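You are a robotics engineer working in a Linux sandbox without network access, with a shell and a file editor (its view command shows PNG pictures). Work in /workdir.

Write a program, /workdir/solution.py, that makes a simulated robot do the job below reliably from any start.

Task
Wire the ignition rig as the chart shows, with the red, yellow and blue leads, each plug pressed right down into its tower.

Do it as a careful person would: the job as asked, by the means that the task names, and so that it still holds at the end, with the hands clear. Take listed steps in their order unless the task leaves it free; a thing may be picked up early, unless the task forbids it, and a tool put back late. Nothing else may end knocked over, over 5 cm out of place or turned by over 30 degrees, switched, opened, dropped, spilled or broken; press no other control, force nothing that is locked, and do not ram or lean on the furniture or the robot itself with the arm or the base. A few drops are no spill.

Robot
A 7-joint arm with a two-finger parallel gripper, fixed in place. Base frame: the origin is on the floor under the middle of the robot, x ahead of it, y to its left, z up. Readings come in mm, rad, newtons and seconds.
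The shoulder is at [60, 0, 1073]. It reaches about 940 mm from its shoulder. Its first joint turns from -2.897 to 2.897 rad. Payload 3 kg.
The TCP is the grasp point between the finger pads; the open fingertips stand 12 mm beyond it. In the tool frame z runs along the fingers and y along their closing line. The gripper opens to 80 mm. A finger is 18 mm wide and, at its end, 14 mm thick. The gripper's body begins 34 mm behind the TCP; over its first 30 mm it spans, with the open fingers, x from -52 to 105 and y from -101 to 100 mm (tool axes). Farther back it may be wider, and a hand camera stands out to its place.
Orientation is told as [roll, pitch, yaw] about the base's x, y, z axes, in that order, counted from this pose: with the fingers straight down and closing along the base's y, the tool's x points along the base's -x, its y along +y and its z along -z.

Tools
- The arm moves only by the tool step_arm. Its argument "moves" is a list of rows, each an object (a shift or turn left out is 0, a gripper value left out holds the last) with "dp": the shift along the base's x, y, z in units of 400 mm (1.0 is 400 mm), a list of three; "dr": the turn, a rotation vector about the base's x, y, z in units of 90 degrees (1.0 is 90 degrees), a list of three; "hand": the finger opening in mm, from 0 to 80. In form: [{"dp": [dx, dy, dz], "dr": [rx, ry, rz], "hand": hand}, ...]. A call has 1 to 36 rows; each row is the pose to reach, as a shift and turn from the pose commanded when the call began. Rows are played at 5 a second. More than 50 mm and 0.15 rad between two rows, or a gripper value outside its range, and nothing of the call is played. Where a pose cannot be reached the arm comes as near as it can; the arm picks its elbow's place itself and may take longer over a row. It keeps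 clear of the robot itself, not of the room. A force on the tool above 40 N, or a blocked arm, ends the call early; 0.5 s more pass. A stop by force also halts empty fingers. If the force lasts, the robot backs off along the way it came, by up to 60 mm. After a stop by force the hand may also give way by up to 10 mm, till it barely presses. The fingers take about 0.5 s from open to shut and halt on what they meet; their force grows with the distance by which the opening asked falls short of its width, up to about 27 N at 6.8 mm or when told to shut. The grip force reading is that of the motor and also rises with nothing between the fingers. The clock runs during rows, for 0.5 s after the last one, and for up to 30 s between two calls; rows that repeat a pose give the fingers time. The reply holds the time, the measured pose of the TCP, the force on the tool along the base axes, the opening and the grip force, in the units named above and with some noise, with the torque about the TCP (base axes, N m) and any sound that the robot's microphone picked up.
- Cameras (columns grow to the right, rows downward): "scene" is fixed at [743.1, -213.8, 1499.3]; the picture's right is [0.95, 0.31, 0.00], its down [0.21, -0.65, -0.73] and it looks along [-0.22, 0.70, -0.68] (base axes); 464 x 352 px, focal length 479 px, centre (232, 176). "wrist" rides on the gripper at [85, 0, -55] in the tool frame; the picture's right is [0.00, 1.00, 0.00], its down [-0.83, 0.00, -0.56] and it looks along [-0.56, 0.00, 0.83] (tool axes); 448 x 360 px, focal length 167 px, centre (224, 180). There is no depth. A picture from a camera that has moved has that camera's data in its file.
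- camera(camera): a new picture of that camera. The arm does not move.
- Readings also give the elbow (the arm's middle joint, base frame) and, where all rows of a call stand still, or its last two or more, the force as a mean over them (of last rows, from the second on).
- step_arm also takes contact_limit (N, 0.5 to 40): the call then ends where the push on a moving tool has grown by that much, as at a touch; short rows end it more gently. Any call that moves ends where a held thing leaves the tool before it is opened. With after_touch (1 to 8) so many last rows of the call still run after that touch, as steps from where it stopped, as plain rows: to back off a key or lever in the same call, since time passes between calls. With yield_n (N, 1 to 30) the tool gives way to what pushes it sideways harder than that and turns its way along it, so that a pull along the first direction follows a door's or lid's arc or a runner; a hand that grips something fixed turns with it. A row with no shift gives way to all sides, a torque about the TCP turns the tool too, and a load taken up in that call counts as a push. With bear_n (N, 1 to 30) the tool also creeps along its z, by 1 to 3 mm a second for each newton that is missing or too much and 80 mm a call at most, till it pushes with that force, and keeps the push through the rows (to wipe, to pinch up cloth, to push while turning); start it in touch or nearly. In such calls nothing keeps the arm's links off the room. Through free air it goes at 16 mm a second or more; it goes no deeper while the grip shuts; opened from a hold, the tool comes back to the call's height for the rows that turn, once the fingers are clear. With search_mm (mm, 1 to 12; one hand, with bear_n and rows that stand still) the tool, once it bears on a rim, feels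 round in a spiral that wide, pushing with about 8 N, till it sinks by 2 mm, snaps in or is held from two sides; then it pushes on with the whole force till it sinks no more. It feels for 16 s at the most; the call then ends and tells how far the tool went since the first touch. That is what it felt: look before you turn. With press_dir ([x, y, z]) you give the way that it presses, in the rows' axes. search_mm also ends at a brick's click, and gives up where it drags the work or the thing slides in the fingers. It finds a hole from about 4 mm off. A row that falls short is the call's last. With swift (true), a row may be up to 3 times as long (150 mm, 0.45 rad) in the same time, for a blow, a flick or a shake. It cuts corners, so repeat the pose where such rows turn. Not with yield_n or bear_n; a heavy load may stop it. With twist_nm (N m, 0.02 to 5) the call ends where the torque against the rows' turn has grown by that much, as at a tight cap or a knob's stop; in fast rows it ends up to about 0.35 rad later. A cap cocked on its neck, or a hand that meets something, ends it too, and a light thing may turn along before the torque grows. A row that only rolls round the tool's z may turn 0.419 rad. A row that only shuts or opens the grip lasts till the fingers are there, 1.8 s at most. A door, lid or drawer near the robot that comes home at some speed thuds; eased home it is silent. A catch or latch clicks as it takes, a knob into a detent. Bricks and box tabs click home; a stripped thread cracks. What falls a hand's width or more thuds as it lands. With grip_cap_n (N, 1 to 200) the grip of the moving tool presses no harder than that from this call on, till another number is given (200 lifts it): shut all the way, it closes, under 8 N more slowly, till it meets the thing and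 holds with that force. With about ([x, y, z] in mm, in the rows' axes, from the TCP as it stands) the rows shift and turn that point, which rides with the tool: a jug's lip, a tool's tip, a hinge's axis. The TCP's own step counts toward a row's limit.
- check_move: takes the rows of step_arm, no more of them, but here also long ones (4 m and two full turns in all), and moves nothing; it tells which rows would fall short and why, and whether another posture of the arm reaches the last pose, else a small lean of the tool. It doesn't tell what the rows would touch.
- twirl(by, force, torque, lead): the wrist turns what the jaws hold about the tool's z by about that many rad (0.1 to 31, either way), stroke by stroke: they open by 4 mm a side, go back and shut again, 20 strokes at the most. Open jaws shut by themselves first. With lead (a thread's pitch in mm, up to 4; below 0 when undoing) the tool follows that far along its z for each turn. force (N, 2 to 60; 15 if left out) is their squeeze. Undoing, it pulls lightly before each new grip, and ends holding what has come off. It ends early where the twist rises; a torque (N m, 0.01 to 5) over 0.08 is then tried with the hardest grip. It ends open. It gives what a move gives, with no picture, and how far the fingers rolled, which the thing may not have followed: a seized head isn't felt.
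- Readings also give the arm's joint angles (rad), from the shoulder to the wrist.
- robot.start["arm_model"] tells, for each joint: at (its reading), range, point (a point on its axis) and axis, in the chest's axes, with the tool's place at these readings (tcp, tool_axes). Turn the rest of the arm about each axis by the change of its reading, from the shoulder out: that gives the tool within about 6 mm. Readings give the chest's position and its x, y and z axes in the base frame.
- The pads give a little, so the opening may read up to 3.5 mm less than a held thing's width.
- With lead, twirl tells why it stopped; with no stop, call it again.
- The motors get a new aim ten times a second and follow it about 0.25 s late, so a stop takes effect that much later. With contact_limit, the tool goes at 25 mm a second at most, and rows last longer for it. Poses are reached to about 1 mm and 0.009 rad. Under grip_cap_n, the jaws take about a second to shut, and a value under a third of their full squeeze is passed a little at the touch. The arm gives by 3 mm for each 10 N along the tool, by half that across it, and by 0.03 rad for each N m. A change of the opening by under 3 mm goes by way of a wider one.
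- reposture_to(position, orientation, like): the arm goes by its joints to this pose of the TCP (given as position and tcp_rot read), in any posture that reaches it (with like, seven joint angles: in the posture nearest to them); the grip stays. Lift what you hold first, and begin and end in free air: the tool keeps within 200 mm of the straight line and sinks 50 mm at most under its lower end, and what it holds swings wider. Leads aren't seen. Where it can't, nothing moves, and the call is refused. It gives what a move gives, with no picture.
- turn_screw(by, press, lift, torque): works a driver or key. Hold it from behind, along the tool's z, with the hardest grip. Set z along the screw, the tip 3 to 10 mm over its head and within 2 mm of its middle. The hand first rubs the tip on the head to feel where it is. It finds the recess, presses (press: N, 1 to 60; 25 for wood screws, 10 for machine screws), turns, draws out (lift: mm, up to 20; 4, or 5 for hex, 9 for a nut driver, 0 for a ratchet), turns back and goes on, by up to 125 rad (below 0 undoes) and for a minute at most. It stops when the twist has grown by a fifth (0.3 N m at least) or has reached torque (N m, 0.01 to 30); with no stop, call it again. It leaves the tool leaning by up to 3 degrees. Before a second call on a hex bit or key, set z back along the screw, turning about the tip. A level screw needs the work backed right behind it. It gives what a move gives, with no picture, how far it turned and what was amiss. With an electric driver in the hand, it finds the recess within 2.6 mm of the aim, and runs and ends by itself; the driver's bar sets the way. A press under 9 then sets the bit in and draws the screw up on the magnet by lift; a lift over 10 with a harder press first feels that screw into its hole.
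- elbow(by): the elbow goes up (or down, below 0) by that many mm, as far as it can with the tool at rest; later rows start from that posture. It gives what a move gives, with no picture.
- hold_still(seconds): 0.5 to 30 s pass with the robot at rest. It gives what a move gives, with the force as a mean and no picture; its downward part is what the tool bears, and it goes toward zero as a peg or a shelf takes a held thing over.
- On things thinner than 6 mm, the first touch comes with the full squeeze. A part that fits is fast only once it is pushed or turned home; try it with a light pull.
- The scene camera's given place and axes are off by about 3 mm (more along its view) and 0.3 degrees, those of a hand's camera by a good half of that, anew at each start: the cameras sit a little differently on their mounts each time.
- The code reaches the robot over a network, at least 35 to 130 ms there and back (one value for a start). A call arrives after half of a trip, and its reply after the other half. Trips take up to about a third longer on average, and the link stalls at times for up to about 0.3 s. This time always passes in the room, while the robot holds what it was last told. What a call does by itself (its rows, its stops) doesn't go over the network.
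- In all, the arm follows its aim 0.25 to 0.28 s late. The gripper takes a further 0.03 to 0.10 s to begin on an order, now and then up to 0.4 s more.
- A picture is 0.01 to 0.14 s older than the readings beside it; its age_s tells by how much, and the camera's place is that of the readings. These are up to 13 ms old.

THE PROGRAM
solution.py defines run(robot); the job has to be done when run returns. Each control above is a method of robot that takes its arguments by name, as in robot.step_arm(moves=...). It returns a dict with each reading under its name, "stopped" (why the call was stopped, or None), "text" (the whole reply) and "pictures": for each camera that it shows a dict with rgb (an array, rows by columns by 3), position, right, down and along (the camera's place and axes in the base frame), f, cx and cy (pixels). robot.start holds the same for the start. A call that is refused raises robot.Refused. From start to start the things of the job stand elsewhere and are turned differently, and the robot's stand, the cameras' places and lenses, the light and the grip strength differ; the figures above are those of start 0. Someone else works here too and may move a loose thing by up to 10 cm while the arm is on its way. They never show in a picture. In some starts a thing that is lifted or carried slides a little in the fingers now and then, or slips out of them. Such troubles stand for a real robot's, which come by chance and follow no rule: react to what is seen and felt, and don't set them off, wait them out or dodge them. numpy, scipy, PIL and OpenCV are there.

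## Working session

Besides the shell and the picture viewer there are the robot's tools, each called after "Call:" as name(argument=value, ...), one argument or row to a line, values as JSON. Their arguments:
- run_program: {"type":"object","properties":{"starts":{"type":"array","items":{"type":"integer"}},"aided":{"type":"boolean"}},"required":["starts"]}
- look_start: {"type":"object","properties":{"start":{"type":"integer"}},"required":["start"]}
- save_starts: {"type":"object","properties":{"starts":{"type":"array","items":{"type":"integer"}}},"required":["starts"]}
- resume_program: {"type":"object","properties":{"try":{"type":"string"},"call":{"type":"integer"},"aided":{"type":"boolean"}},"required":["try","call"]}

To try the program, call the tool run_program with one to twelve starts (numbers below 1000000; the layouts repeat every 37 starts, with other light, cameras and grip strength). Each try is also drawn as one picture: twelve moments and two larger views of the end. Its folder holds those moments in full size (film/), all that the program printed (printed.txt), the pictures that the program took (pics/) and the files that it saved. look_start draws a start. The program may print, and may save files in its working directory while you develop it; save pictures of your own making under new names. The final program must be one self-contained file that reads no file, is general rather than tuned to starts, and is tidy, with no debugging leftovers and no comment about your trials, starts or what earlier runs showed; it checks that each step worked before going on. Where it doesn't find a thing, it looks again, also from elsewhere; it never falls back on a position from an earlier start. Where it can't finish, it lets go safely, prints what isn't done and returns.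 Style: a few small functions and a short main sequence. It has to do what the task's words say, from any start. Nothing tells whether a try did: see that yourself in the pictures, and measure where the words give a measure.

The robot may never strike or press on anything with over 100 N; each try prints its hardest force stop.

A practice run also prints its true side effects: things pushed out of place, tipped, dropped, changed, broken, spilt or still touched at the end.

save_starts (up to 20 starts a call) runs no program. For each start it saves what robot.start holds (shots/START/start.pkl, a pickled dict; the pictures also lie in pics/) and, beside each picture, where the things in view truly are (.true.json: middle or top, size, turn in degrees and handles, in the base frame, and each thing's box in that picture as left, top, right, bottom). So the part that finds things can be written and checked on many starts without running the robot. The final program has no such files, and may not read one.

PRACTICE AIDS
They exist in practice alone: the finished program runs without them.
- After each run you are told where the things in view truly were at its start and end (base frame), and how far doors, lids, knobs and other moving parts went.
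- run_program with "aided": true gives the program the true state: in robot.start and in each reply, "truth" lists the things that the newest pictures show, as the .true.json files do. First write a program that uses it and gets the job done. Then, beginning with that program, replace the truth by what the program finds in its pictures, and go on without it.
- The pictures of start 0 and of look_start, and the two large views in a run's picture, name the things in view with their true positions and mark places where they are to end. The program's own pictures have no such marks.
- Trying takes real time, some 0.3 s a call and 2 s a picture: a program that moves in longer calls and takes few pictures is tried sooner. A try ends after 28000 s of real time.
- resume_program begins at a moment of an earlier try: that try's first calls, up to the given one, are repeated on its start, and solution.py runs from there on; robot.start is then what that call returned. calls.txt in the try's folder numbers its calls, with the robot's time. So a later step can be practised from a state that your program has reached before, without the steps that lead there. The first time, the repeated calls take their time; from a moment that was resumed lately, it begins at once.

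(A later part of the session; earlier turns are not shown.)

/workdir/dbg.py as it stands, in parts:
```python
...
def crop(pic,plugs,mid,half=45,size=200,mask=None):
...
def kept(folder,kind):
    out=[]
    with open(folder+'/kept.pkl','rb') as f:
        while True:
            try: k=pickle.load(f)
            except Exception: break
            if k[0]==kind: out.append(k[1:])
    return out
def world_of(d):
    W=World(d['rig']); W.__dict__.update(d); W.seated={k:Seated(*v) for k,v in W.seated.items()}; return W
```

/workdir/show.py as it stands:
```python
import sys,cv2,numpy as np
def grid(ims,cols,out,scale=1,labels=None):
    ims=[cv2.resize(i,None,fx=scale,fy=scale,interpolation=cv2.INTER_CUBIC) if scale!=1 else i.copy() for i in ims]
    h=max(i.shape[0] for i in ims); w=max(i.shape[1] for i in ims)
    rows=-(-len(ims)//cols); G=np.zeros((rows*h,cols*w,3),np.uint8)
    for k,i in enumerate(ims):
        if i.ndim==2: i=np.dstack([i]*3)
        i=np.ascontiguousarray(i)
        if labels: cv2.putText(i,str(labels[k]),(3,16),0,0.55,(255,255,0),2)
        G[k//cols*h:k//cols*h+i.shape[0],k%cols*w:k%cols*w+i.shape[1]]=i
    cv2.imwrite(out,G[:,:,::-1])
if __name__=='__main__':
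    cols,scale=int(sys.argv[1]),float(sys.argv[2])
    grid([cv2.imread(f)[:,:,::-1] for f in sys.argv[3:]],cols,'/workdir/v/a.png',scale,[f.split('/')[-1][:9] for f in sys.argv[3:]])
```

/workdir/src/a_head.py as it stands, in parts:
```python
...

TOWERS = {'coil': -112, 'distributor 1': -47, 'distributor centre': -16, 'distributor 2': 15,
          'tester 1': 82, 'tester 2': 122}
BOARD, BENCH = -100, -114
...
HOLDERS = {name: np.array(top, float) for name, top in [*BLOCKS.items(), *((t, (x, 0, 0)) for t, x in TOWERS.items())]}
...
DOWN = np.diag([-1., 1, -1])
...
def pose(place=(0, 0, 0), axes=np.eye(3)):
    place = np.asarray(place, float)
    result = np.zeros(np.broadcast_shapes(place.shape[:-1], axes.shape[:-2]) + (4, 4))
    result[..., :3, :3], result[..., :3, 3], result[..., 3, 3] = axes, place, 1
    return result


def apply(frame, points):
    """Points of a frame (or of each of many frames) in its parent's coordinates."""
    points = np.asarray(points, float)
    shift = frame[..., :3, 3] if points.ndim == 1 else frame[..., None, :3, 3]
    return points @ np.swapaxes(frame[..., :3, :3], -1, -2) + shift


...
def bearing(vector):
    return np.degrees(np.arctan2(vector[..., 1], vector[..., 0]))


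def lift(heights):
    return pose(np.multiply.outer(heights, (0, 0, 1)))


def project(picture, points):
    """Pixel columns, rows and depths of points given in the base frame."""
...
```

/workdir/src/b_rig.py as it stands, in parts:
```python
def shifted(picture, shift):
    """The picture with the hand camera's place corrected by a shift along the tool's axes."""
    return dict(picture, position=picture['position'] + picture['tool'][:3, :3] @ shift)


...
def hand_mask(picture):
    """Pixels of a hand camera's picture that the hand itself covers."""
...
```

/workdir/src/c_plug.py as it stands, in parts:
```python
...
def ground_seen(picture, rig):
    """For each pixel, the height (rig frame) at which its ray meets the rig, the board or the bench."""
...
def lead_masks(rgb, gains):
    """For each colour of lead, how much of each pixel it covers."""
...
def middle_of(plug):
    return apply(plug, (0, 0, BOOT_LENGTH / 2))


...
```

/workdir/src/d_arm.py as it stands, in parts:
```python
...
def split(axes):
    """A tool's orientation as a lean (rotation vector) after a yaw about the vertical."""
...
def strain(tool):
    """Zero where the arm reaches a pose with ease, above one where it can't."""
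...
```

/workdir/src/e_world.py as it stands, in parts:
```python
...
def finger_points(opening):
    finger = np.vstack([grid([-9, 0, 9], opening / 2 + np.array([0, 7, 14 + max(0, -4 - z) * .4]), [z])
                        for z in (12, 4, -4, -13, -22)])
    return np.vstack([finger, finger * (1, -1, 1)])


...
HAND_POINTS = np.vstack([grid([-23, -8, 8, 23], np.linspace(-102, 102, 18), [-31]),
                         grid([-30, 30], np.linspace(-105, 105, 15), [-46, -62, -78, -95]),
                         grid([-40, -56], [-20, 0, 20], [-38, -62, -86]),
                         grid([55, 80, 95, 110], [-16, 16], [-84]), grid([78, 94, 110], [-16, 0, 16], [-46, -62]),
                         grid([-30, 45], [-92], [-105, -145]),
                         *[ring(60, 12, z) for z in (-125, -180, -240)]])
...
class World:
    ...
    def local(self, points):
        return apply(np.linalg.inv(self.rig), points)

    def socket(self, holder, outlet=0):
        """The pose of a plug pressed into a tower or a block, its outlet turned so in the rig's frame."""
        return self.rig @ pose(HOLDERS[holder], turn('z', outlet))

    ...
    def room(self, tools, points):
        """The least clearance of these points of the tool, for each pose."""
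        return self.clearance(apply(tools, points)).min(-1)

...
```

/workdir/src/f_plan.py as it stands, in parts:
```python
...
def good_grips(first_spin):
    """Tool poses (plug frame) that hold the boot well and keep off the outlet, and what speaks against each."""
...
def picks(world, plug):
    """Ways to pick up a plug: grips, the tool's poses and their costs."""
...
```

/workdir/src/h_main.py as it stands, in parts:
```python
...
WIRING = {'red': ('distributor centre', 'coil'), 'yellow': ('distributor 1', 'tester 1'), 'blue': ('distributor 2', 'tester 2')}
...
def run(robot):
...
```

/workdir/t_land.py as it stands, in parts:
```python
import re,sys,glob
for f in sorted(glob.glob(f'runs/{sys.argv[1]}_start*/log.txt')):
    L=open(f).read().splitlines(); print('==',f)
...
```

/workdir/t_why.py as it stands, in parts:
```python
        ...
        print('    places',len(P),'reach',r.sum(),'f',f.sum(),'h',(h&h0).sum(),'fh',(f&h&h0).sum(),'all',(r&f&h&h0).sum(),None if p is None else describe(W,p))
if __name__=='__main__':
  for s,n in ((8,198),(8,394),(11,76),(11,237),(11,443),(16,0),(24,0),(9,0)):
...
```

```bash
cd /workdir; cat t_hand.py; cat lib.py; python3 - <<'E'
from dbg import *
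for f in sorted(glob.glob('runs/0*')):
    import os
    if os.path.exists(f+'/kept.pkl'):
        n=len(kept(f,'hand'))
        if n: print(f,n,end='; ')
E
echo; head -30 runs/014_start24/calls.txt; cat runs/014_start24/pics/004_wrist.json; grep -n camera runs/014_start24/calls.txt | sed -n 10,30p; ls runs/014_start24/pics | grep png | sed -n 10,30p | tr '\n' ' '
```

```text
exec(open('src/a_head.py').read())
import pickle
from show import grid as G
def box(x,y,z):
    P=grid(x,y,z); return [(P[i],P[j]) for i in range(8) for j in range(i) if (i^j) in (1,2,4)]
E=box([-32,32],[-101,101],[-34,-100])+box([-52,-30],[-20,20],[-34,-70])+box([75,115],[-16,16],[-45,-88])+box([-9,9],[40,54],[12,-6])+box([-9,9],[-40,-54],[12,-6])+box([-10,10],[40,66],[-34,-25])+box([-10,10],[-40,-66],[-34,-25])+box([-45,45],[-45,45],[-100,-207])
ims=[]
for s in (6,7,5,3,16,17):
    st=pickle.load(open(f'shots/{s}/start.pkl','rb')); p=st['pictures']['scene']; T=pose(st['position'],DOWN)
    c,r,d=project(p,apply(T,np.array([20,0,-80.]))); k=2.0*d/p['f']
    M=np.array([[k,0,320-k*c],[0,k,300-k*r]]); im=cv2.warpAffine(p['rgb'],M,(640,520),flags=cv2.INTER_CUBIC)
    for e in E:
        c,r,_=project(p,apply(T,np.array(e))); q=(np.stack([c,r,c*0+1],1)@M.T).astype(int)
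        cv2.line(im,tuple(q[0]),tuple(q[1]),(255,0,0),1,cv2.LINE_AA)
    ims.append(im)
G(ims,3,'v/a.png')
import glob
_src=''.join(open(f).read() for f in sorted(glob.glob('/workdir/src/[a-h]_*.py')))
exec(compile(_src,'all','exec'))
note=lambda *a:None
keep=lambda *a:None
_s=open('/workdir/src/x_debug.py').read(); exec(_s[_s.index('def describe'):_s.index('def finish')])
runs/010_start11 1; runs/010_start16 1; runs/010_start24 1; runs/010_start27 1; runs/010_start8 1; runs/010_start9 1; runs/011_start11 3; runs/011_start16 4; runs/011_start24 5; runs/011_start27 5; runs/011_start8 4; runs/011_start9 4; 
1 0.0 s camera
2 1.4 s step_arm
3 4.1 s step_arm
4 4.2 s camera
5 5.0 s step_arm
6 8.6 s step_arm
7 8.7 s camera
8 10.1 s step_arm
9 14.7 s step_arm
10 14.7 s camera
11 15.5 s step_arm
12 19.1 s step_arm
13 19.1 s camera
14 19.9 s step_arm
15 23.5 s step_arm
16 23.5 s camera
17 24.3 s step_arm
18 29.7 s step_arm
19 29.7 s camera
20 51.7 s step_arm
21 56.8 s step_arm
22 58.8 s reposture_to
23 59.6 s step_arm
24 63.2 s step_arm
25 63.3 s camera
26 64.1 s step_arm
27 68.0 s step_arm
28 68.1 s camera
29 68.9 s step_arm
30 72.2 s step_arm
{"position": [517.5, 94.4, 1097.5], "right": [-0.6727, 0.7399, -0.0039], "down": [0.6102, 0.5577, 0.5628], "along": [0.4185, 0.3762, -0.8266], "f": 167.2, "cx": 224.0, "cy": 180.0, "age_s": 0.028}31:31 72.3 s camera
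34:34 76.5 s camera
37:37 103.3 s camera
40:40 109.5 s camera
43:43 114.3 s camera
47:47 125.4 s camera
54:54 135.0 s camera
63:63 158.5 s camera
66:66 163.3 s camera
69:69 167.5 s camera
72:72 171.7 s camera
75:75 181.8 s camera
78:78 188.1 s camera
81:81 192.8 s camera
85:85 199.6 s camera
92:92 220.0 s camera
101:101 246.3 s camera
104:104 251.1 s camera
107:107 255.3 s camera
110:110 259.5 s camera
113:113 266.7 s camera
032_wrist.png 035_wrist.png 039_wrist.png 043_wrist.png 047_wrist.png 051_wrist.png 054_wrist.png 060_wrist.png 068_wrist.png 079_wrist.png 083_wrist.png 086_wrist.png 089_wrist.png 093_wrist.png 096_wrist.png 100_wrist.png 104_wrist.png 113_wrist.png 123_wrist.png 127_wrist.png 130_wrist.png 
```

```bash
cd /workdir; cat > t_hold.py <<'E'
from dbg import *
import json,re,sys
from PIL import Image
def load(f):
    d=json.load(open(f[:-3]+'json')); p={k:np.array(v) if isinstance(v,list) else v for k,v in d.items()}; p['rgb']=np.array(Image.open(f).convert('RGB')); return p
def campose(p): 
    A=np.array([p['right'],p['down'],p['along']]).T; return pose(p['position'],Rotation.from_matrix(A).as_matrix())
def pics_by_call(run):
    calls=[int(l.split()[0]) for l in open(run+'/calls.txt') if l.split()[-1]=='camera'][1:]
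    fs=sorted(glob.glob(run+'/pics/*_wrist.png'),key=lambda f:int(f.split('/')[-1].split('_')[0]))[1:]
    assert len(calls)==len(fs),(len(calls),len(fs))
    return dict(zip(calls,fs))
def nums(s): return [float(x) for x in re.findall(r'-?\d+\.?\d*',s)]
def cases(run):
    s=int(run.split('start')[1]); st=pickle.load(open(f'shots/{s}/start.pkl','rb'))
    T0=pose(st['position'],Rotation.from_euler('xyz',st['tcp_rot']).as_matrix()@DOWN); mount=np.linalg.inv(T0)@campose(st['pictures']['wrist'])
    P=pics_by_call(run); W=world_of(kept(run,'state')[0][1]['world'])
    for l in open(run+'/log.txt'):
        w=l.split()
        if w[1]=='rig': shift=np.array(nums(l)[5:8])
        if w[1]=='hold':
            p=load(P[int(w[0])]); tool=campose(p)@np.linalg.inv(mount); col=w[2]
            at=np.array(nums(l[l.index('at'):l.index('out')])); out=nums(l[l.index('out'):l.index('axis')])[0]; err=np.array(nums(l[l.index('err'):l.index('yaw')]))
            yaw=nums(l[l.index('yaw'):l.index('tilt')])[0]; tt=nums(l[l.index('tilt'):])
            holder=min(HOLDERS,key=lambda h:np.linalg.norm(HOLDERS[h][:2]-at[:2]))
            plug=lift(22)@W.socket(holder,out)
            p=shifted(dict(p,tool=tool,opening=tt[-1]),shift)
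            yield dict(run=run,n=int(w[0]),p=p,plug=plug,col=col,err=err,yaw=yaw,tilt=tt[1],W=W,holder=holder,at=at)
if __name__=='__main__':
    C=[c for r in sorted(glob.glob('runs/014_*')) for c in cases(r)]
    pickle.dump([{k:(v if k!='W' else dict(rig=v.rig,gains=v.gains)) for k,v in c.items()} for c in C],open('holds.pkl','wb'))
    bad=[c for c in C if c['tilt']>=7 or np.linalg.norm(c['err'])>3.5]
    print(len(C),[(c['run'][-7:],c['n'],c['holder'],c['err'],c['yaw'],c['tilt']) for c in bad])
    ims=[crop(c['p'],[c['plug']],middle_of(c['plug'])-(0,0,8),45,220) for c in bad+C[:18-len(bad)]]
    G(ims,6,'v/a.png')
E
python3 t_hold.py
```

```text
108 [('_start1', 322, 'distributor 1', array([ 4.1, -0.3, -0. ]), -29.0, 9.0), ('_start1', 518, 'block 214', array([ 2.8,  2.2, -0.8]), -3.0, 4.0), ('start22', 168, 'block -75', array([-3. , -8.2, -1.5]), 175.0, 25.0), ('start24', 131, 'coil', array([2.5, 1. , 2.3]), 2.0, 22.0), ('start24', 525, 'tester 1', array([3.2, 0.6, 6.8]), 2.0, 7.0), ('start27', 132, 'coil', array([-1.1,  0.8,  1.2]), 18.0, 7.0), ('_start3', 247, 'tester 1', array([ 0.4, -0.8,  2.9]), 8.0, 7.0), ('_start3', 566, 'block 75', array([-2.4, -2.5, 10.9]), 14.0, 26.0)]
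```

View /workdir/v/a.png

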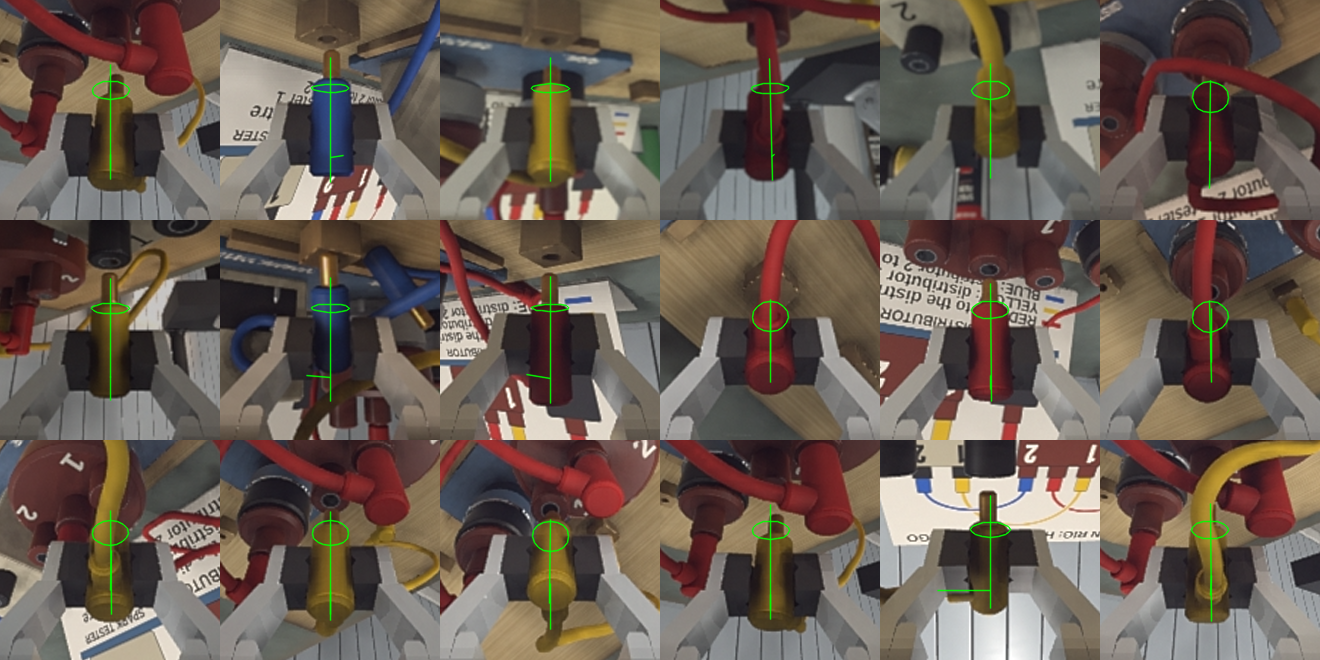

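```bash
cd /workdir; cat > t_why.py <<'E'
from dbg import *
import sys
def why(W,colour,plug,tower):
    L=np.linalg.inv(W.rig)@plug
    GR=good_grips((bearing(plug[2]) + 7.5) % 15 - 7.5 if abs(plug[2,2])<.7 else 0)[0]
    T=plug@GR; up=T[:,2,2]<-.45; st=strain(T)<1; f=W.room(T,finger_points(27))>.3; h=W.room(T,HAND_POINTS)>2
    g,tools,pc=picks(W,plug)
    lean=np.degrees(np.arccos(np.clip(-g[:,2,2],-1,1))).round()
    print(colour,middle_of(L).round(),'z',L[:3,2].round(2),'x',L[:3,0].round(2),'up',up.sum(),'st',(up&st).sum(),'f',(up&f).sum(),'h',(up&h).sum(),'fh',(up&f&h).sum(),'picks',len(g),'leans',np.unique(lean),'best',pc.min(initial=99).round(1))
if __name__=='__main__':
  for s in (8,24,3,1,27,22,20,11,16):
    seen=set()
    for k,d,tr in kept(f'runs/{sys.argv[1]}_start{s}','state'):
        W=world_of(d['world'])
        for plug in d['loose']:
            key=tuple((middle_of(plug)/25).round())
            g,tools,pc=picks(W,plug)
            if (plug[2,2]<.6 or pc.min(initial=99)>10) and key not in seen:
                seen.add(key); print(s,k,end=' '); why(W,d['colour'],plug,WIRING[d['colour']][1])
E
python3 t_why.py 014; ls runs/014_start8/film
```

```text
8 386 blue [ 7. 11. 24.] z [-0.32  0.95  0.04] x [-0.91 -0.31  0.28] up 396 st 148 f 15 h 165 fh 2 picks 0 leans [] best 99.0
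8 429 blue [-15.  23.  14.] z [ 0.9  -0.4   0.16] x [-0.32 -0.87 -0.37] up 759 st 416 f 11 h 348 fh 6 picks 5 leans [45.] best 32.4
8 473 blue [ 51. -91. -88.] z [-0.45  0.86  0.25] x [0.89 0.44 0.11] up 488 st 270 f 0 h 33 fh 0 picks 0 leans [] best 99.0
8 473 blue [ 14. -73. -86.] z [-0.1   0.94  0.32] x [-0.7  -0.3   0.65] up 576 st 404 f 14 h 27 fh 6 picks 9 leans [105.] best 16.8
24 165 red [-171.  -45.  -92.] z [-0.33  0.94 -0.02] x [-0.3  -0.12 -0.95] up 1089 st 926 f 0 h 0 fh 0 picks 0 leans [] best 99.0
24 205 red [-257. -165.  -92.] z [-0.9   0.43 -0.01] x [0.22 0.48 0.85] up 444 st 105 f 14 h 90 fh 14 picks 0 leans [] best 99.0
24 245 red [-245. -127.  -91.] z [-0.74  0.67  0.04] x [0.46 0.47 0.75] up 473 st 201 f 14 h 88 fh 14 picks 2 leans [75.] best 18.1
24 302 red [-223. -135.  -90.] z [-0.88  0.46  0.09] x [0.34 0.49 0.81] up 530 st 139 f 16 h 86 fh 16 picks 0 leans [] best 99.0
24 341 red [-242.  -84.  -92.] z [-0.51  0.86  0.  ] x [0.23 0.13 0.97] up 484 st 412 f 16 h 118 fh 16 picks 26 leans [ 90. 105.] best 9.4
24 373 red [-251.  -90.  -92.] z [-0.45  0.89 -0.  ] x [0.48 0.24 0.84] up 444 st 362 f 14 h 81 fh 14 picks 32 leans [ 90. 105.] best 16.5
3 265 blue [360. -13. -89.] z [0.91 0.37 0.21] x [ 0.42 -0.74 -0.53] up 890 st 208 f 41 h 232 fh 41 picks 49 leans [ 75.  90. 105.] best 12.6
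3 265 blue [203. 100. -85.] z [0.61 0.61 0.51] x [ 0.79 -0.46 -0.4 ] up 1173 st 259 f 560 h 24 fh 7 picks 13 leans [75.] best 10.1
3 323 blue [ 51. -35. -82.] z [-0.06 -0.95  0.31] x [-0.08 -0.3  -0.95] up 1422 st 1341 f 14 h 2 fh 0 picks 0 leans [] best 99.0
3 375 blue [ 147. -131.  -90.] z [-0.88  0.46  0.14] x [ 0.42  0.88 -0.24] up 592 st 448 f 26 h 123 fh 18 picks 32 leans [ 60.  75.  90. 105.] best 8.2
3 404 blue [ 67. -73. -77.] z [ 0.34  0.43 -0.84] x [-0.92 -0.05 -0.39] up 226 st 189 f 95 h 0 fh 0 picks 0 leans [] best 99.0
3 546 blue [  65. -125.  -82.] z [ 0.09  0.63 -0.77] x [-0.96 -0.14 -0.22] up 201 st 177 f 169 h 0 fh 0 picks 0 leans [] best 99.0
3 585 blue [-37. -48. -60.] z [ 0.26 -0.95 -0.17] x [ 0.32 -0.08  0.94] up 416 st 362 f 0 h 5 fh 0 picks 0 leans [] best 99.0
1 33 red [-96.  90. -82.] z [0.03 0.14 0.99] x [-0.63 -0.76  0.12] up 988 st 362 f 385 h 0 fh 0 picks 0 leans [] best 99.0
1 71 red [-139.   89.  -93.] z [-0.79  0.08  0.61] x [-0.15 -0.99 -0.06] up 1062 st 412 f 17 h 0 fh 0 picks 0 leans [] best 99.0
1 226 yellow [-78. -91. -64.] z [-0.1   0.02  0.99] x [-0.97 -0.24 -0.09] up 1212 st 1172 f 790 h 7 fh 4 picks 0 leans [] best 99.0
1 344 yellow [-27. -13.  12.] z [0.17 0.14 0.98] x [ 0.91 -0.41 -0.1 ] up 1168 st 920 f 2 h 489 fh 2 picks 10 leans [60.] best 12.6
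1 376 yellow [-27. -12.  13.] z [0.18 0.06 0.98] x [ 0.91 -0.4  -0.15] up 1180 st 889 f 0 h 542 fh 0 picks 4 leans [60.] best 15.0
27 269 blue [160. -39. -83.] z [-0.83  0.35  0.44] x [ 0.28  0.94 -0.21] up 822 st 634 f 22 h 27 fh 10 picks 31 leans [ 90. 105.] best 16.9
22 148 yellow [119. -71. -83.] z [-0.38  0.87  0.31] x [ 0.79  0.48 -0.38] up 836 st 562 f 107 h 26 fh 11 picks 0 leans [] best 99.0
22 148 yellow [-113. -160.  -79.] z [-0.32  0.89  0.32] x [ 0.36 -0.2   0.91] up 516 st 456 f 268 h 236 fh 187 picks 543 leans [ 30.  45.  60.  75.  90. 105.] best 4.3
22 186 yellow [ 171. -119.  -79.] z [ 0.15 -0.78  0.61] x [0.96 0.26 0.11] up 960 st 794 f 70 h 44 fh 18 picks 49 leans [45. 60. 75. 90.] best 11.7
22 310 blue [179.  49. -70.] z [-0.15  0.3   0.94] x [ 0.52  0.84 -0.18] up 1227 st 877 f 823 h 117 fh 110 picks 10 leans [60.] best 12.5
22 348 blue [152.  62. -87.] z [-0.92  0.23 -0.33] x [0.03 0.85 0.52] up 307 st 159 f 29 h 0 fh 0 picks 0 leans [] best 99.0
22 388 blue [ 304. -113.  -91.] z [ 0.87 -0.5   0.01] x [0.04 0.08 1.  ] up 492 st 436 f 73 h 214 fh 67 picks 105 leans [ 45.  60.  75.  90. 105.] best 7.5
20 72 red [-226.   63.  -80.] z [0.63 0.51 0.59] x [ 0.62 -0.78  0.02] up 981 st 403 f 74 h 129 fh 49 picks 156 leans [30. 45. 60. 75. 90.] best 8.0
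20 259 yellow [-78. -88. -64.] z [-0.11  0.07  0.99] x [-0.95  0.27 -0.13] up 1212 st 918 f 853 h 44 fh 30 picks 25 leans [45. 60.] best 17.6
11 98 red [-165.   38.  -81.] z [-0.06  0.3  -0.95] x [-0.89 -0.44 -0.08] up 87 st 17 f 74 h 0 fh 0 picks 0 leans [] best 99.0
11 330 blue [107.  78. -81.] z [-0.06 -0.27  0.96] x [ 0.96 -0.27 -0.02] up 1174 st 814 f 31 h 11 fh 2 picks 5 leans [45.] best 10.0
16 386 blue [-30.  85. -93.] z [-0.34 -0.75  0.57] x [-0.24  0.65  0.72] up 552 st 386 f 41 h 7 fh 0 picks 5 leans [75.] best 30.0
00_0s.png
01_31s.png
02_69s.png
03_132s.png
04_192s.png
05_249s.png
06_350s.png
07_436s.png
08_612s.png
09_850s.png
10_943s.png
11_1102s.png
```

```bash
cd /workdir; cat > pv.py <<'E'
# usage: pv.py RUN S:call S:call ...  -> wrist pictures at or just before those calls
from t_hold import *
ims=[]
for a in sys.argv[2:]:
    s,n=a.split(':'); P=pics_by_call(f'runs/{sys.argv[1]}_start{s}'); k=max(c for c in P if c<=int(n))
    im=np.array(Image.open(P[k]).convert('RGB')); cv2.putText(im,f'{s}:{k}',(5,350),0,.6,(0,255,0),2); ims.append(im)
G(ims,3,'v/a.png')
E
python3 pv.py 014 3:326 3:343 3:526 22:448 8:377 8:470; grep -A3 -B6 'passed its limit' runs/014_start22/log.txt | cut -c1-200
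```

```text
436 plan blue None->tester 2 end [215.  10.] cost 20.1 from [ 305. -112.  -88.] tcp [-2. -8. 10.] spin 78 lean 60 picklean 15 outlet 60 turn 159
440 pre blue at [ 297. -114.  -91.] out -108 axis -21 err [-0.5 -1.4  1.1] yaw+1 tilt 75/74 0.95
443 shut 14.9 [-0.7 -0.3 -0.2]
448 hold blue at [123.   5.  31.] out 60 axis -105 err [ 0.  -0.   0.3] yaw+3 tilt 0/1 15.0
449    ! in row 8: limit [] [0. 0. 0.]
449 touch [-0.2 -0.  12.7] [0. 0. 0.]
450    ! in row 6: the force on the tool passed its limit at 40 N (the readings are from after the stop) [] [-0. -1.  1.]
450 search [ 0.2 -0.2  3. ] [-0. -1.  1.]
455    ! in row 12: limit [] [0. 0. 1.]
456    !  ['heard: snap'] [-6. -2. 24.]
```

View /workdir/v/a.png

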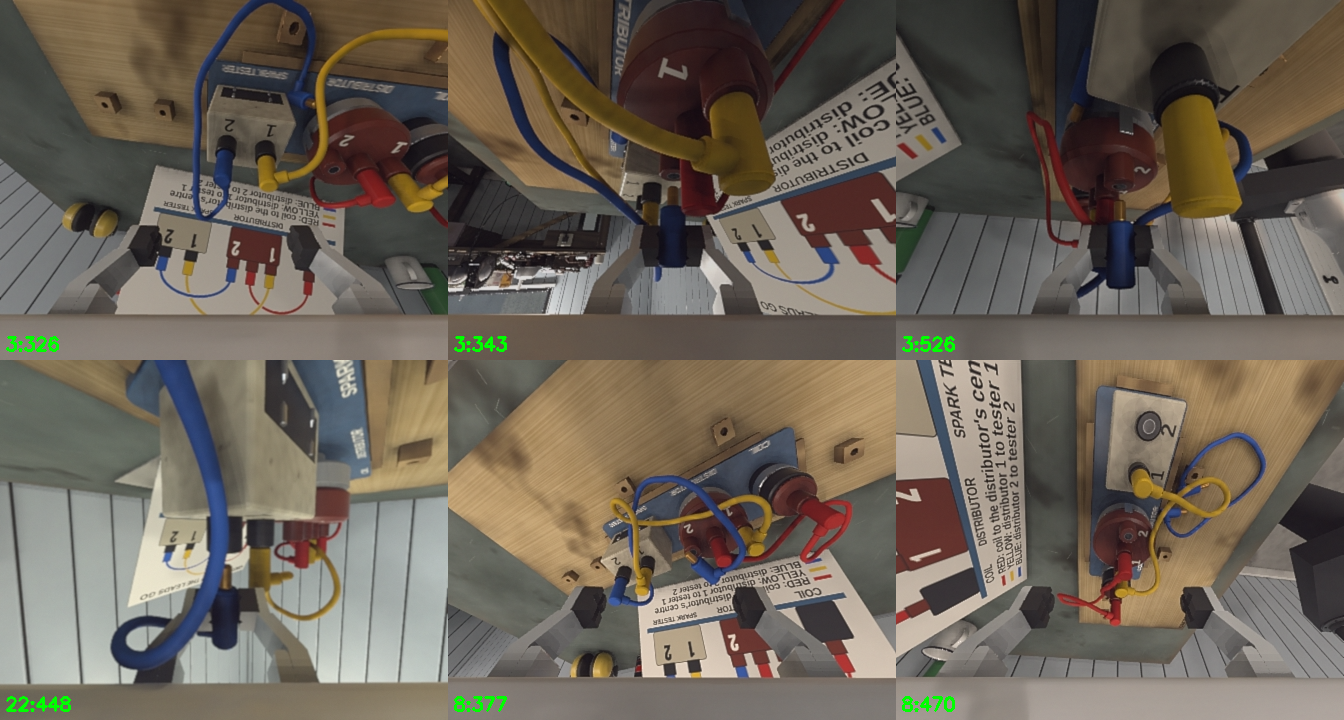

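```bash
cd /workdir; grep -E '^(34[0-9]|52[5-9]) ' runs/014_start3/log.txt | cut -c1-170; python3 - <<'E'
from t_hold import *
run='runs/014_start3'; P=pics_by_call(run); W=world_of(kept(run,'state')[0][1]['world'])
ims=[]
for n in (326,329,332,343,463,466,469,526):
    k=max(c for c in P if c<=n); p=load(P[k]); 
    im=crop(p,[W.socket('distributor 2',20)],apply(W.rig,(15,0,10)),70,330); cv2.putText(im,str(k),(5,320),0,.6,(0,255,0),2); ims.append(im)
G(ims,4,'v/a.png')
E
```

```text
340    !  ['heard: pop'] [-0.  0. -0.]
343 hold blue at [19.  2. 31.] out 20 axis 149 err [-0.9 -0.8 -1.3] yaw-4 tilt 0/3 15.2
344    ! in row 7: limit [] [ 1. -0.  4.]
344 touch [ 0.6  1.2 14.8] [ 1. -0.  4.]
345    ! in row 6: it sank and bears again, or is held from two sides [] [ 1. -0.  5.]
345 search [ 1.7  1.3 12.1] [ 1. -0.  5.]
348 TROUBLE the plug did not go in
526 hold blue at [11.  1. 33.] out 170 axis -65 err [-0.4  0.1 -0.3] yaw+4 tilt 0/1 15.4
527    ! in row 5: limit [] [0. 1. 4.]
527 touch [-0.9 -1.  21.1] [0. 1. 4.]
528    ! in row 6: it sank and bears again, or is held from two sides [] [-2. -1.  8.]
528 search [-1.5 -2.8 15.2] [-2. -1.  8.]
```

View /workdir/v/a.png

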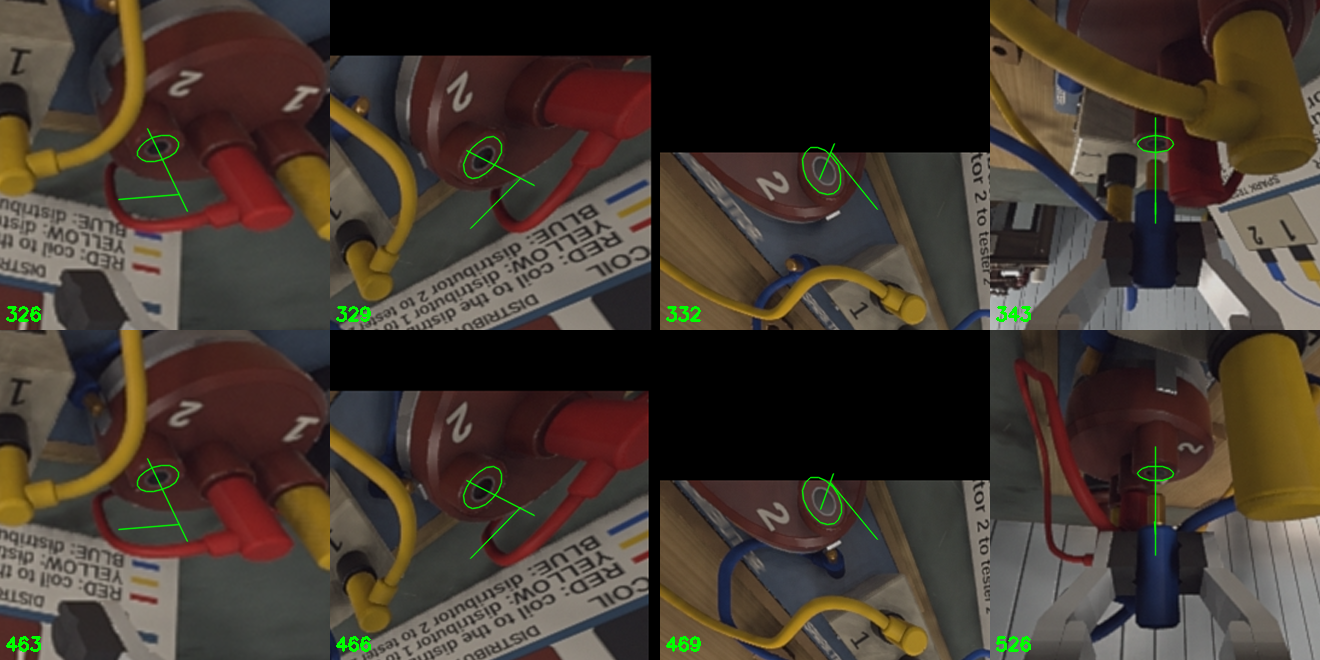

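```bash
cd /workdir; python3 - <<'E'
from t_hold import *
ims=[]
for s,n0,ns,idx in ((24,341,(344,347,350,355),0),(27,269,(272,275,278,283),0),(20,72,(75,78,81,86),0),(3,375,(378,381,384,389),0)):
    run=f'runs/014_start{s}'; P=pics_by_call(run)
    k,d,tr=[x for x in kept(run,'state') if x[0]==n0][0]; W=world_of(d['world'])
    plug=[p for p in d['loose'] if p[2,2]<.7][0]
    for n in ns:
        k=max(c for c in P if c<=n); p=load(P[k])
        im=crop(p,[plug],middle_of(plug),70,280); cv2.putText(im,f'{s}:{k}',(5,270),0,.6,(0,255,0),2); ims.append(im)
G(ims,4,'v/a.png')
E
grep -h -A1 -B2 -E ' touch \[[^]]*\]$' runs/014_start{24,27,20}/log.txt | cut -c1-150
```

```text
355 pre red at [-237.  -89.  -88.] out 30 axis 120 err [-2.2 -2.3 -2.6] yaw-16 tilt 90/99 0.91
357    ! in row 5: limit [] [1. 0. 0.]
357 touch [  0.8   0.9 -10.7]
359 TROUBLE the fingers met something beside the plug
--
282 pre blue at [167. -37. -87.] out 72 axis 158 err [-0.9  0.8  1. ] yaw-1 tilt 62/64 0.94
284    ! in row 6: limit [] [ 1. -0.  2.]
284 touch [  0.9   1.4 -13.6]
286 TROUBLE the fingers met something beside the plug
--
85 pre red at [-228.   56.  -84.] out -51 axis 40 err [-0.9  0.2  0.7] yaw-2 tilt 54/56 0.96
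87    ! in row 4: limit [] [1. 2. 4.]
87 touch [ -1.1   1.1 -23.7]
89 TROUBLE the fingers met something beside the plug
--
274    !  ['out of reach, approached as far as the arm can: row 1 (row 1: joint 6 at its end (1 is at the shoulder); short by 8.0 mm and 0.035 rad)'] 
275    !  ['out of reach, approached as far as the arm can: row 2 (row 2: joint 6 at its end (1 is at the shoulder); short by 6.0 mm and 0.017 rad)'] 
275 touch [ 43.3   5.  -83.1]
277 TROUBLE the fingers met something beside the plug
```

View /workdir/v/a.png

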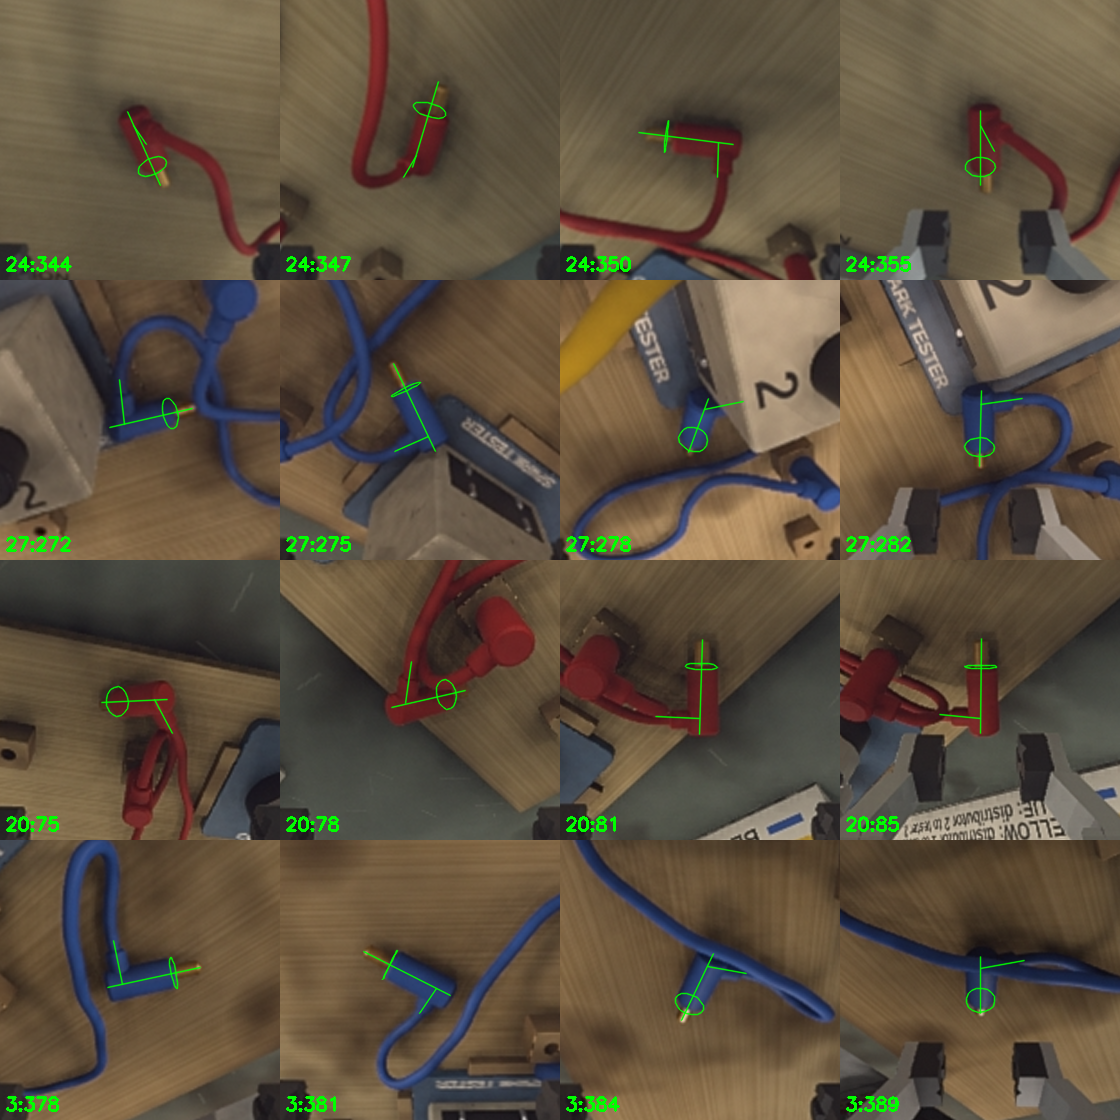

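```bash
cd /workdir; grep -h ' inspect' runs/014_*/log.txt | sed 's/.*out/out/' | awk '{print}' | grep -o -e 'yaw[-+0-9]* tilt [0-9/]* [0-9.]*' | tr '\n' ';' | sed 's/yaw//g; s/tilt //g'; echo; grep -h ' pre ' runs/014_*/log.txt | awk '{print $NF}' | sort -n | head -12 | tr '\n' ' '; python3 - <<'E'
from t_hold import *
ims=[]
run='runs/014_start3'; P=pics_by_call(run)
k,d,tr=[x for x in kept(run,'state') if x[0]==375][0]; W=world_of(d['world']); plug=d['loose'][0]
print(W.gains)
for n in (381,384,389):
    p=load(P[n]); m=lead_masks(p['rgb'],W.gains)['blue']
    ims+= [crop(p,[],middle_of(plug),50,220),crop(p,[],middle_of(plug),50,220,mask=m)]
    c,r,_=project(p,apply(plug,[(0,0,8),(0,0,20)])); print((p['rgb'][r.astype(int),c.astype(int)]*W.gains).round())
run='runs/014_start11'
for k,d,tr in kept(run,'state')[:2]:
    W=world_of(d['world']); im=np.full((440,660,3),255,np.uint8)
    for col,c in (('red',(255,0,0)),('yellow',(200,200,0)),('blue',(0,0,255))):
        for q in W.local(W.leads[col]): cv2.circle(im,(int(330+q[0]*.66),int(220-q[1]*.66)),1,c,-1)
    q=W.local(apply(W.chart,[(-210,0,0),(210,0,0),(210,297,0),(-210,297,0)])); cv2.polylines(im,[np.c_[330+q[:,0]*.66,220-q[:,1]*.66].astype(np.int32)],True,(0,0,0))
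    print(k,[ (t['name'],W.local(np.array(t['centre'])).round()) for t in tr if 'red' in t['name'] or 'chart' in t['name']])
    Image.fromarray(im).save(f'v/b{k}.png'); big=im
    ims.append(cv2.resize(im,(440,293))[30:250,:220]); ims.append(cv2.resize(im,(440,293))[30:250,220:])
G(ims,6,'v/a.png')
E
head -12 runs/014_start11/log.txt | cut -c1-160
```

```text
-1 1/1 0.98;-0 4/0 0.99;+7 7/4 0.97;-3 7/1 0.98;+2 2/1 0.97;-2 6/1 0.98;+2 2/1 0.99;+2 3/2 0.99;+3 6/2 0.99;+4 6/1 0.96;-4 6/2 0.98;-4 5/1 0.97;-1 4/1 0.98;+2 4/1 1.0;+4 2/0 0.96;+4 8/2 0.95;-1 4/1 0.94;-3 8/2 0.96;+2 1/1 0.97;+1 4/2 0.98;-3 2/1 0.94;+3 3/1 0.96;-2 4/1 0.97;+7 4/0 0.96;-2 2/1 0.93;+1 3/0 0.97;-5 2/1 0.91;+0 3/2 0.94;-0 6/2 0.91;-0 6/1 0.96;-1 2/1 0.95;-1 1/0 0.93;+5 6/1 0.96;-1 1/1 0.93;-0 1/1 0.95;-2 2/1 0.96;+5 2/1 0.99;+2 2/0 0.94;+1 7/2 0.95;-1 1/1 0.94;-1 2/1 0.98;-1 2/1 0.99;+2 0/0 0.98;+1 1/1 0.97;-1 1/1 0.96;+1 0/1 0.98;+0 1/1 0.99;-1 3/0 0.91;+2 1/1 0.96;-4 4/0 0.96;+4 4/1 0.96;-9 7/1 0.93;+5 10/1 0.94;+3 7/2 0.91;-2 5/1 0.97;
0.7 0.74 0.81 0.89 0.9 0.91 0.91 0.91 0.91 0.92 0.92 0.92 [0.94 1.   1.03]
[[ 38.  62. 111.]
 [ 38.  61. 111.]]
[[ 46.  67. 118.]
 [ 43.  66. 117.]]
[[40. 56. 94.]
 [40. 54. 89.]]
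46 [('red lead', array([-241.,  -17.,  -86.])), ('red plug', array([-396.,    3.,  -91.])), ('red plug', array([-200.,   55.,  -77.]))]
98 [('red lead', array([-93.,  11., -63.])), ('red plug', array([-15.,   5.,   9.])), ('red plug', array([-169.,   32.,  -78.])), ('wiring chart', array([133., 269.,  18.]))]
19 rig [398.5 436.2 854.9 318.7] [-0.5  0.6 -2. ] 0.85 0.73
21 joints [ 0.3 -0.5  0.6  2.4  0.3  1.2 -0.8]
22 unwound [ 0.9 -0.4  0.   2.4  0.   1.1 -0.5]
34 cand red at [-395.    2.  -90.] out -56 axis -142 err [-0.  -0.9  0.9] yaw-2 tilt 11/13 [0.99 0.96 0.93 0.97] 7.2
34 cand red at [-206.   53.  -73.] out -163 axis 34 err [-5.9  2.   3.7] yaw+174 tilt 31/8 [0.92 0.81 0.75 0.82] 6.3
46 cand red at [-396.    3.  -90.] out -55 axis -139 err [-0.  -0.7  0.8] yaw-2 tilt 12/13 [0.95 0.92 0.98 0.99] 7.2
46 cand red at [-206.   53.  -73.] out -163 axis 34 err [-6.   2.   3.9] yaw+175 tilt 32/8 [0.85 0.74 0.81 0.93] 6.4
46 options ['b-290H:37', 'b-214H:33', 'b-75H:33', 'coil:21', 'dcentre:17']
55 close red at [-395.    3.  -90.] out -54 axis -145 err [ 0.3 -1.   0.9] yaw-1 tilt 12/13 [0.95 0.91 0.97 0.98 0.97 0.96 0.96]
56 plan red None->distributor centre end [ 98. 215.] cost 17.2 from [-399.    5.  -83.] tcp [ 0.  0. 22.] spin -180 lean 15 picklean 19 outlet 70 turn 123
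59 pre red at [-395.    3.  -90.] out -54 axis -145 err [ 0.3 -1.   0.9] yaw-1 tilt 12/13 0.95
62 shut 15.4 [-0.  -0.1 -0.3]
```

View /workdir/v/a.png

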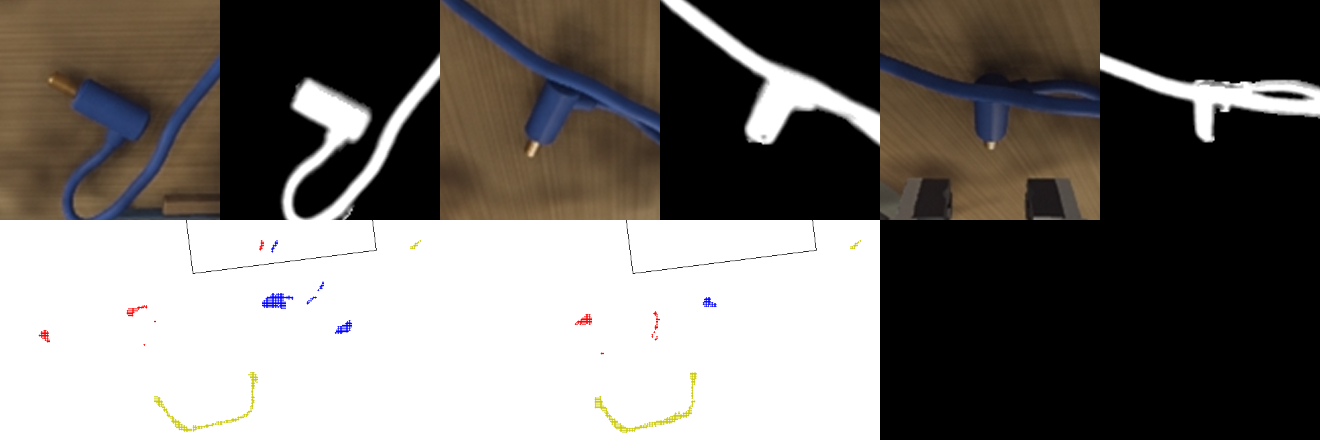

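```bash
cd /workdir; cat > t_sat.py <<'E'
from t_hold import *
def views_of(run,calls):
    s=int(run.split('start')[1]); st=pickle.load(open(f'shots/{s}/start.pkl','rb'))
    T0=pose(st['position'],Rotation.from_euler('xyz',st['tcp_rot']).as_matrix()@DOWN); mount=np.linalg.inv(T0)@campose(st['pictures']['wrist'])
    P=pics_by_call(run)
    shift=[np.array(nums(l)[5:8]) for l in open(run+'/log.txt') if l.split()[1]=='rig'][0]
    out=[]
    for c in calls:
        p=load(P[max(k for k in P if k<=c)]); out.append(shifted(dict(p,tool=campose(p)@np.linalg.inv(mount),opening=80),shift))
    return out
if __name__=='__main__':
  ims=[]
  for run in sorted(glob.glob('runs/014_*')):
    W=world_of(kept(run,'state')[0][1]['world']); R=dict(mar=[],ste=[],wood=[],bench=[],red=[],blue=[])
    pics=views_of(run,(4,7,10,13,16,19,25,28,31,34))
    for p in pics:
        g=ground_seen(p,W.rig); ok=~hand_mask(p); im=cv2.GaussianBlur(p['rgb'].astype(np.float32),(0,0),.6)*W.gains; r,gg,b=np.moveaxis(im,-1,0)
        rr=(r+6)/(gg+6); bb=(b+6)/(r+6); k=np.ones((7,7),np.uint8)
        er=lambda m:cv2.erode(m.astype(np.uint8),k)>0
        R['mar'].append(rr[er((g>-24)&ok)&(rr>1.4)]); R['ste'].append(bb[er((g>-96)&(g<-88)&ok)&(bb>1.15)])
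        R['wood'].append(rr[er((g==BOARD)&ok)]); R['bench'].append(bb[er((g==BENCH)&ok)])
        e3=lambda m:cv2.erode(m.astype(np.uint8),np.ones((3,3),np.uint8))>0
        R['red'].append(rr[e3((g==BOARD)&ok&(rr>1.7))]); R['blue'].append(bb[e3((g==BOARD)&ok&(bb>1.2))])
    q=lambda n,ps:np.percentile(np.concatenate(R[n]),ps).round(2)
    print(run[-7:],'maroon',q('mar',[50,95,99.5]),'red',q('red',[5,25,50]),'wood',q('wood',[50,95]),'| steel',q('ste',[50,95,99.5]),'blue',q('blue',[5,25,50]),'bench',q('bench',[50,95,99]))
    if run.endswith('t11'):
        for p in pics[-3:]:
            m=lead_masks(p['rgb'],W.gains); ims.append((p['rgb'],(np.dstack([m['red'],m['yellow'],m['blue']])*255).astype(np.uint8)))
  G([a for a,b in ims]+[b for a,b in ims],3,'v/a.png')
E
python3 t_sat.py
```

```text
_start1 maroon [1.64 1.87 1.97] red [2.28 2.47 2.58] wood [1.17 1.23] | steel [1.25 1.35 1.39] blue [1.84 2.04 2.29] bench [0.94 1.02 1.47]
start11 maroon [1.66 1.92 2.01] red [2.34 2.59 2.8 ] wood [1.17 1.24] | steel [1.27 1.37 1.42] blue [1.83 2.18 2.27] bench [0.95 1.01 1.16]
start16 maroon [1.66 1.88 1.98] red [2.27 2.54 2.77] wood [1.17 1.23] | steel [1.29 1.38 1.42] blue [1.76 1.98 2.13] bench [0.96 1.03 1.17]
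start20 maroon [1.6  1.81 1.91] red [2.28 2.48 2.66] wood [1.17 1.25] | steel [1.24 1.35 1.39] blue [1.87 2.02 2.16] bench [0.94 1.01 1.41]
start22 maroon [1.61 1.82 1.88] red [2.22 2.44 2.58] wood [1.17 1.24] | steel [1.26 1.35 1.38] blue [1.68 2.   2.22] bench [0.94 1.02 1.26]
start24 maroon [1.62 1.83 1.91] red [2.24 2.43 2.63] wood [1.17 1.24] | steel [1.26 1.36 1.39] blue [1.61 1.91 2.09] bench [0.92 1.02 1.42]
start27 maroon [1.59 1.81 1.91] red [2.31 2.49 2.66] wood [1.17 1.24] | steel [1.25 1.37 1.41] blue [1.65 1.85 2.17] bench [0.95 1.02 1.18]
_start3 maroon [1.63 1.84 1.95] red [2.28 2.49 2.7 ] wood [1.18 1.24] | steel [1.37 1.47 1.52] blue [1.76 2.   2.27] bench [1.03 1.11 1.53]
_start8 maroon [1.62 1.86 1.96] red [2.31 2.49 2.59] wood [1.17 1.23] | steel [1.26 1.36 1.4 ] blue [1.84 2.   2.11] bench [0.95 1.01 1.4 ]
_start9 maroon [1.65 1.83 1.93] red [2.23 2.43 2.62] wood [1.17 1.23] | steel [1.26 1.36 1.4 ] blue [1.68 1.9  2.03] bench [0.94 1.01 1.43]
```

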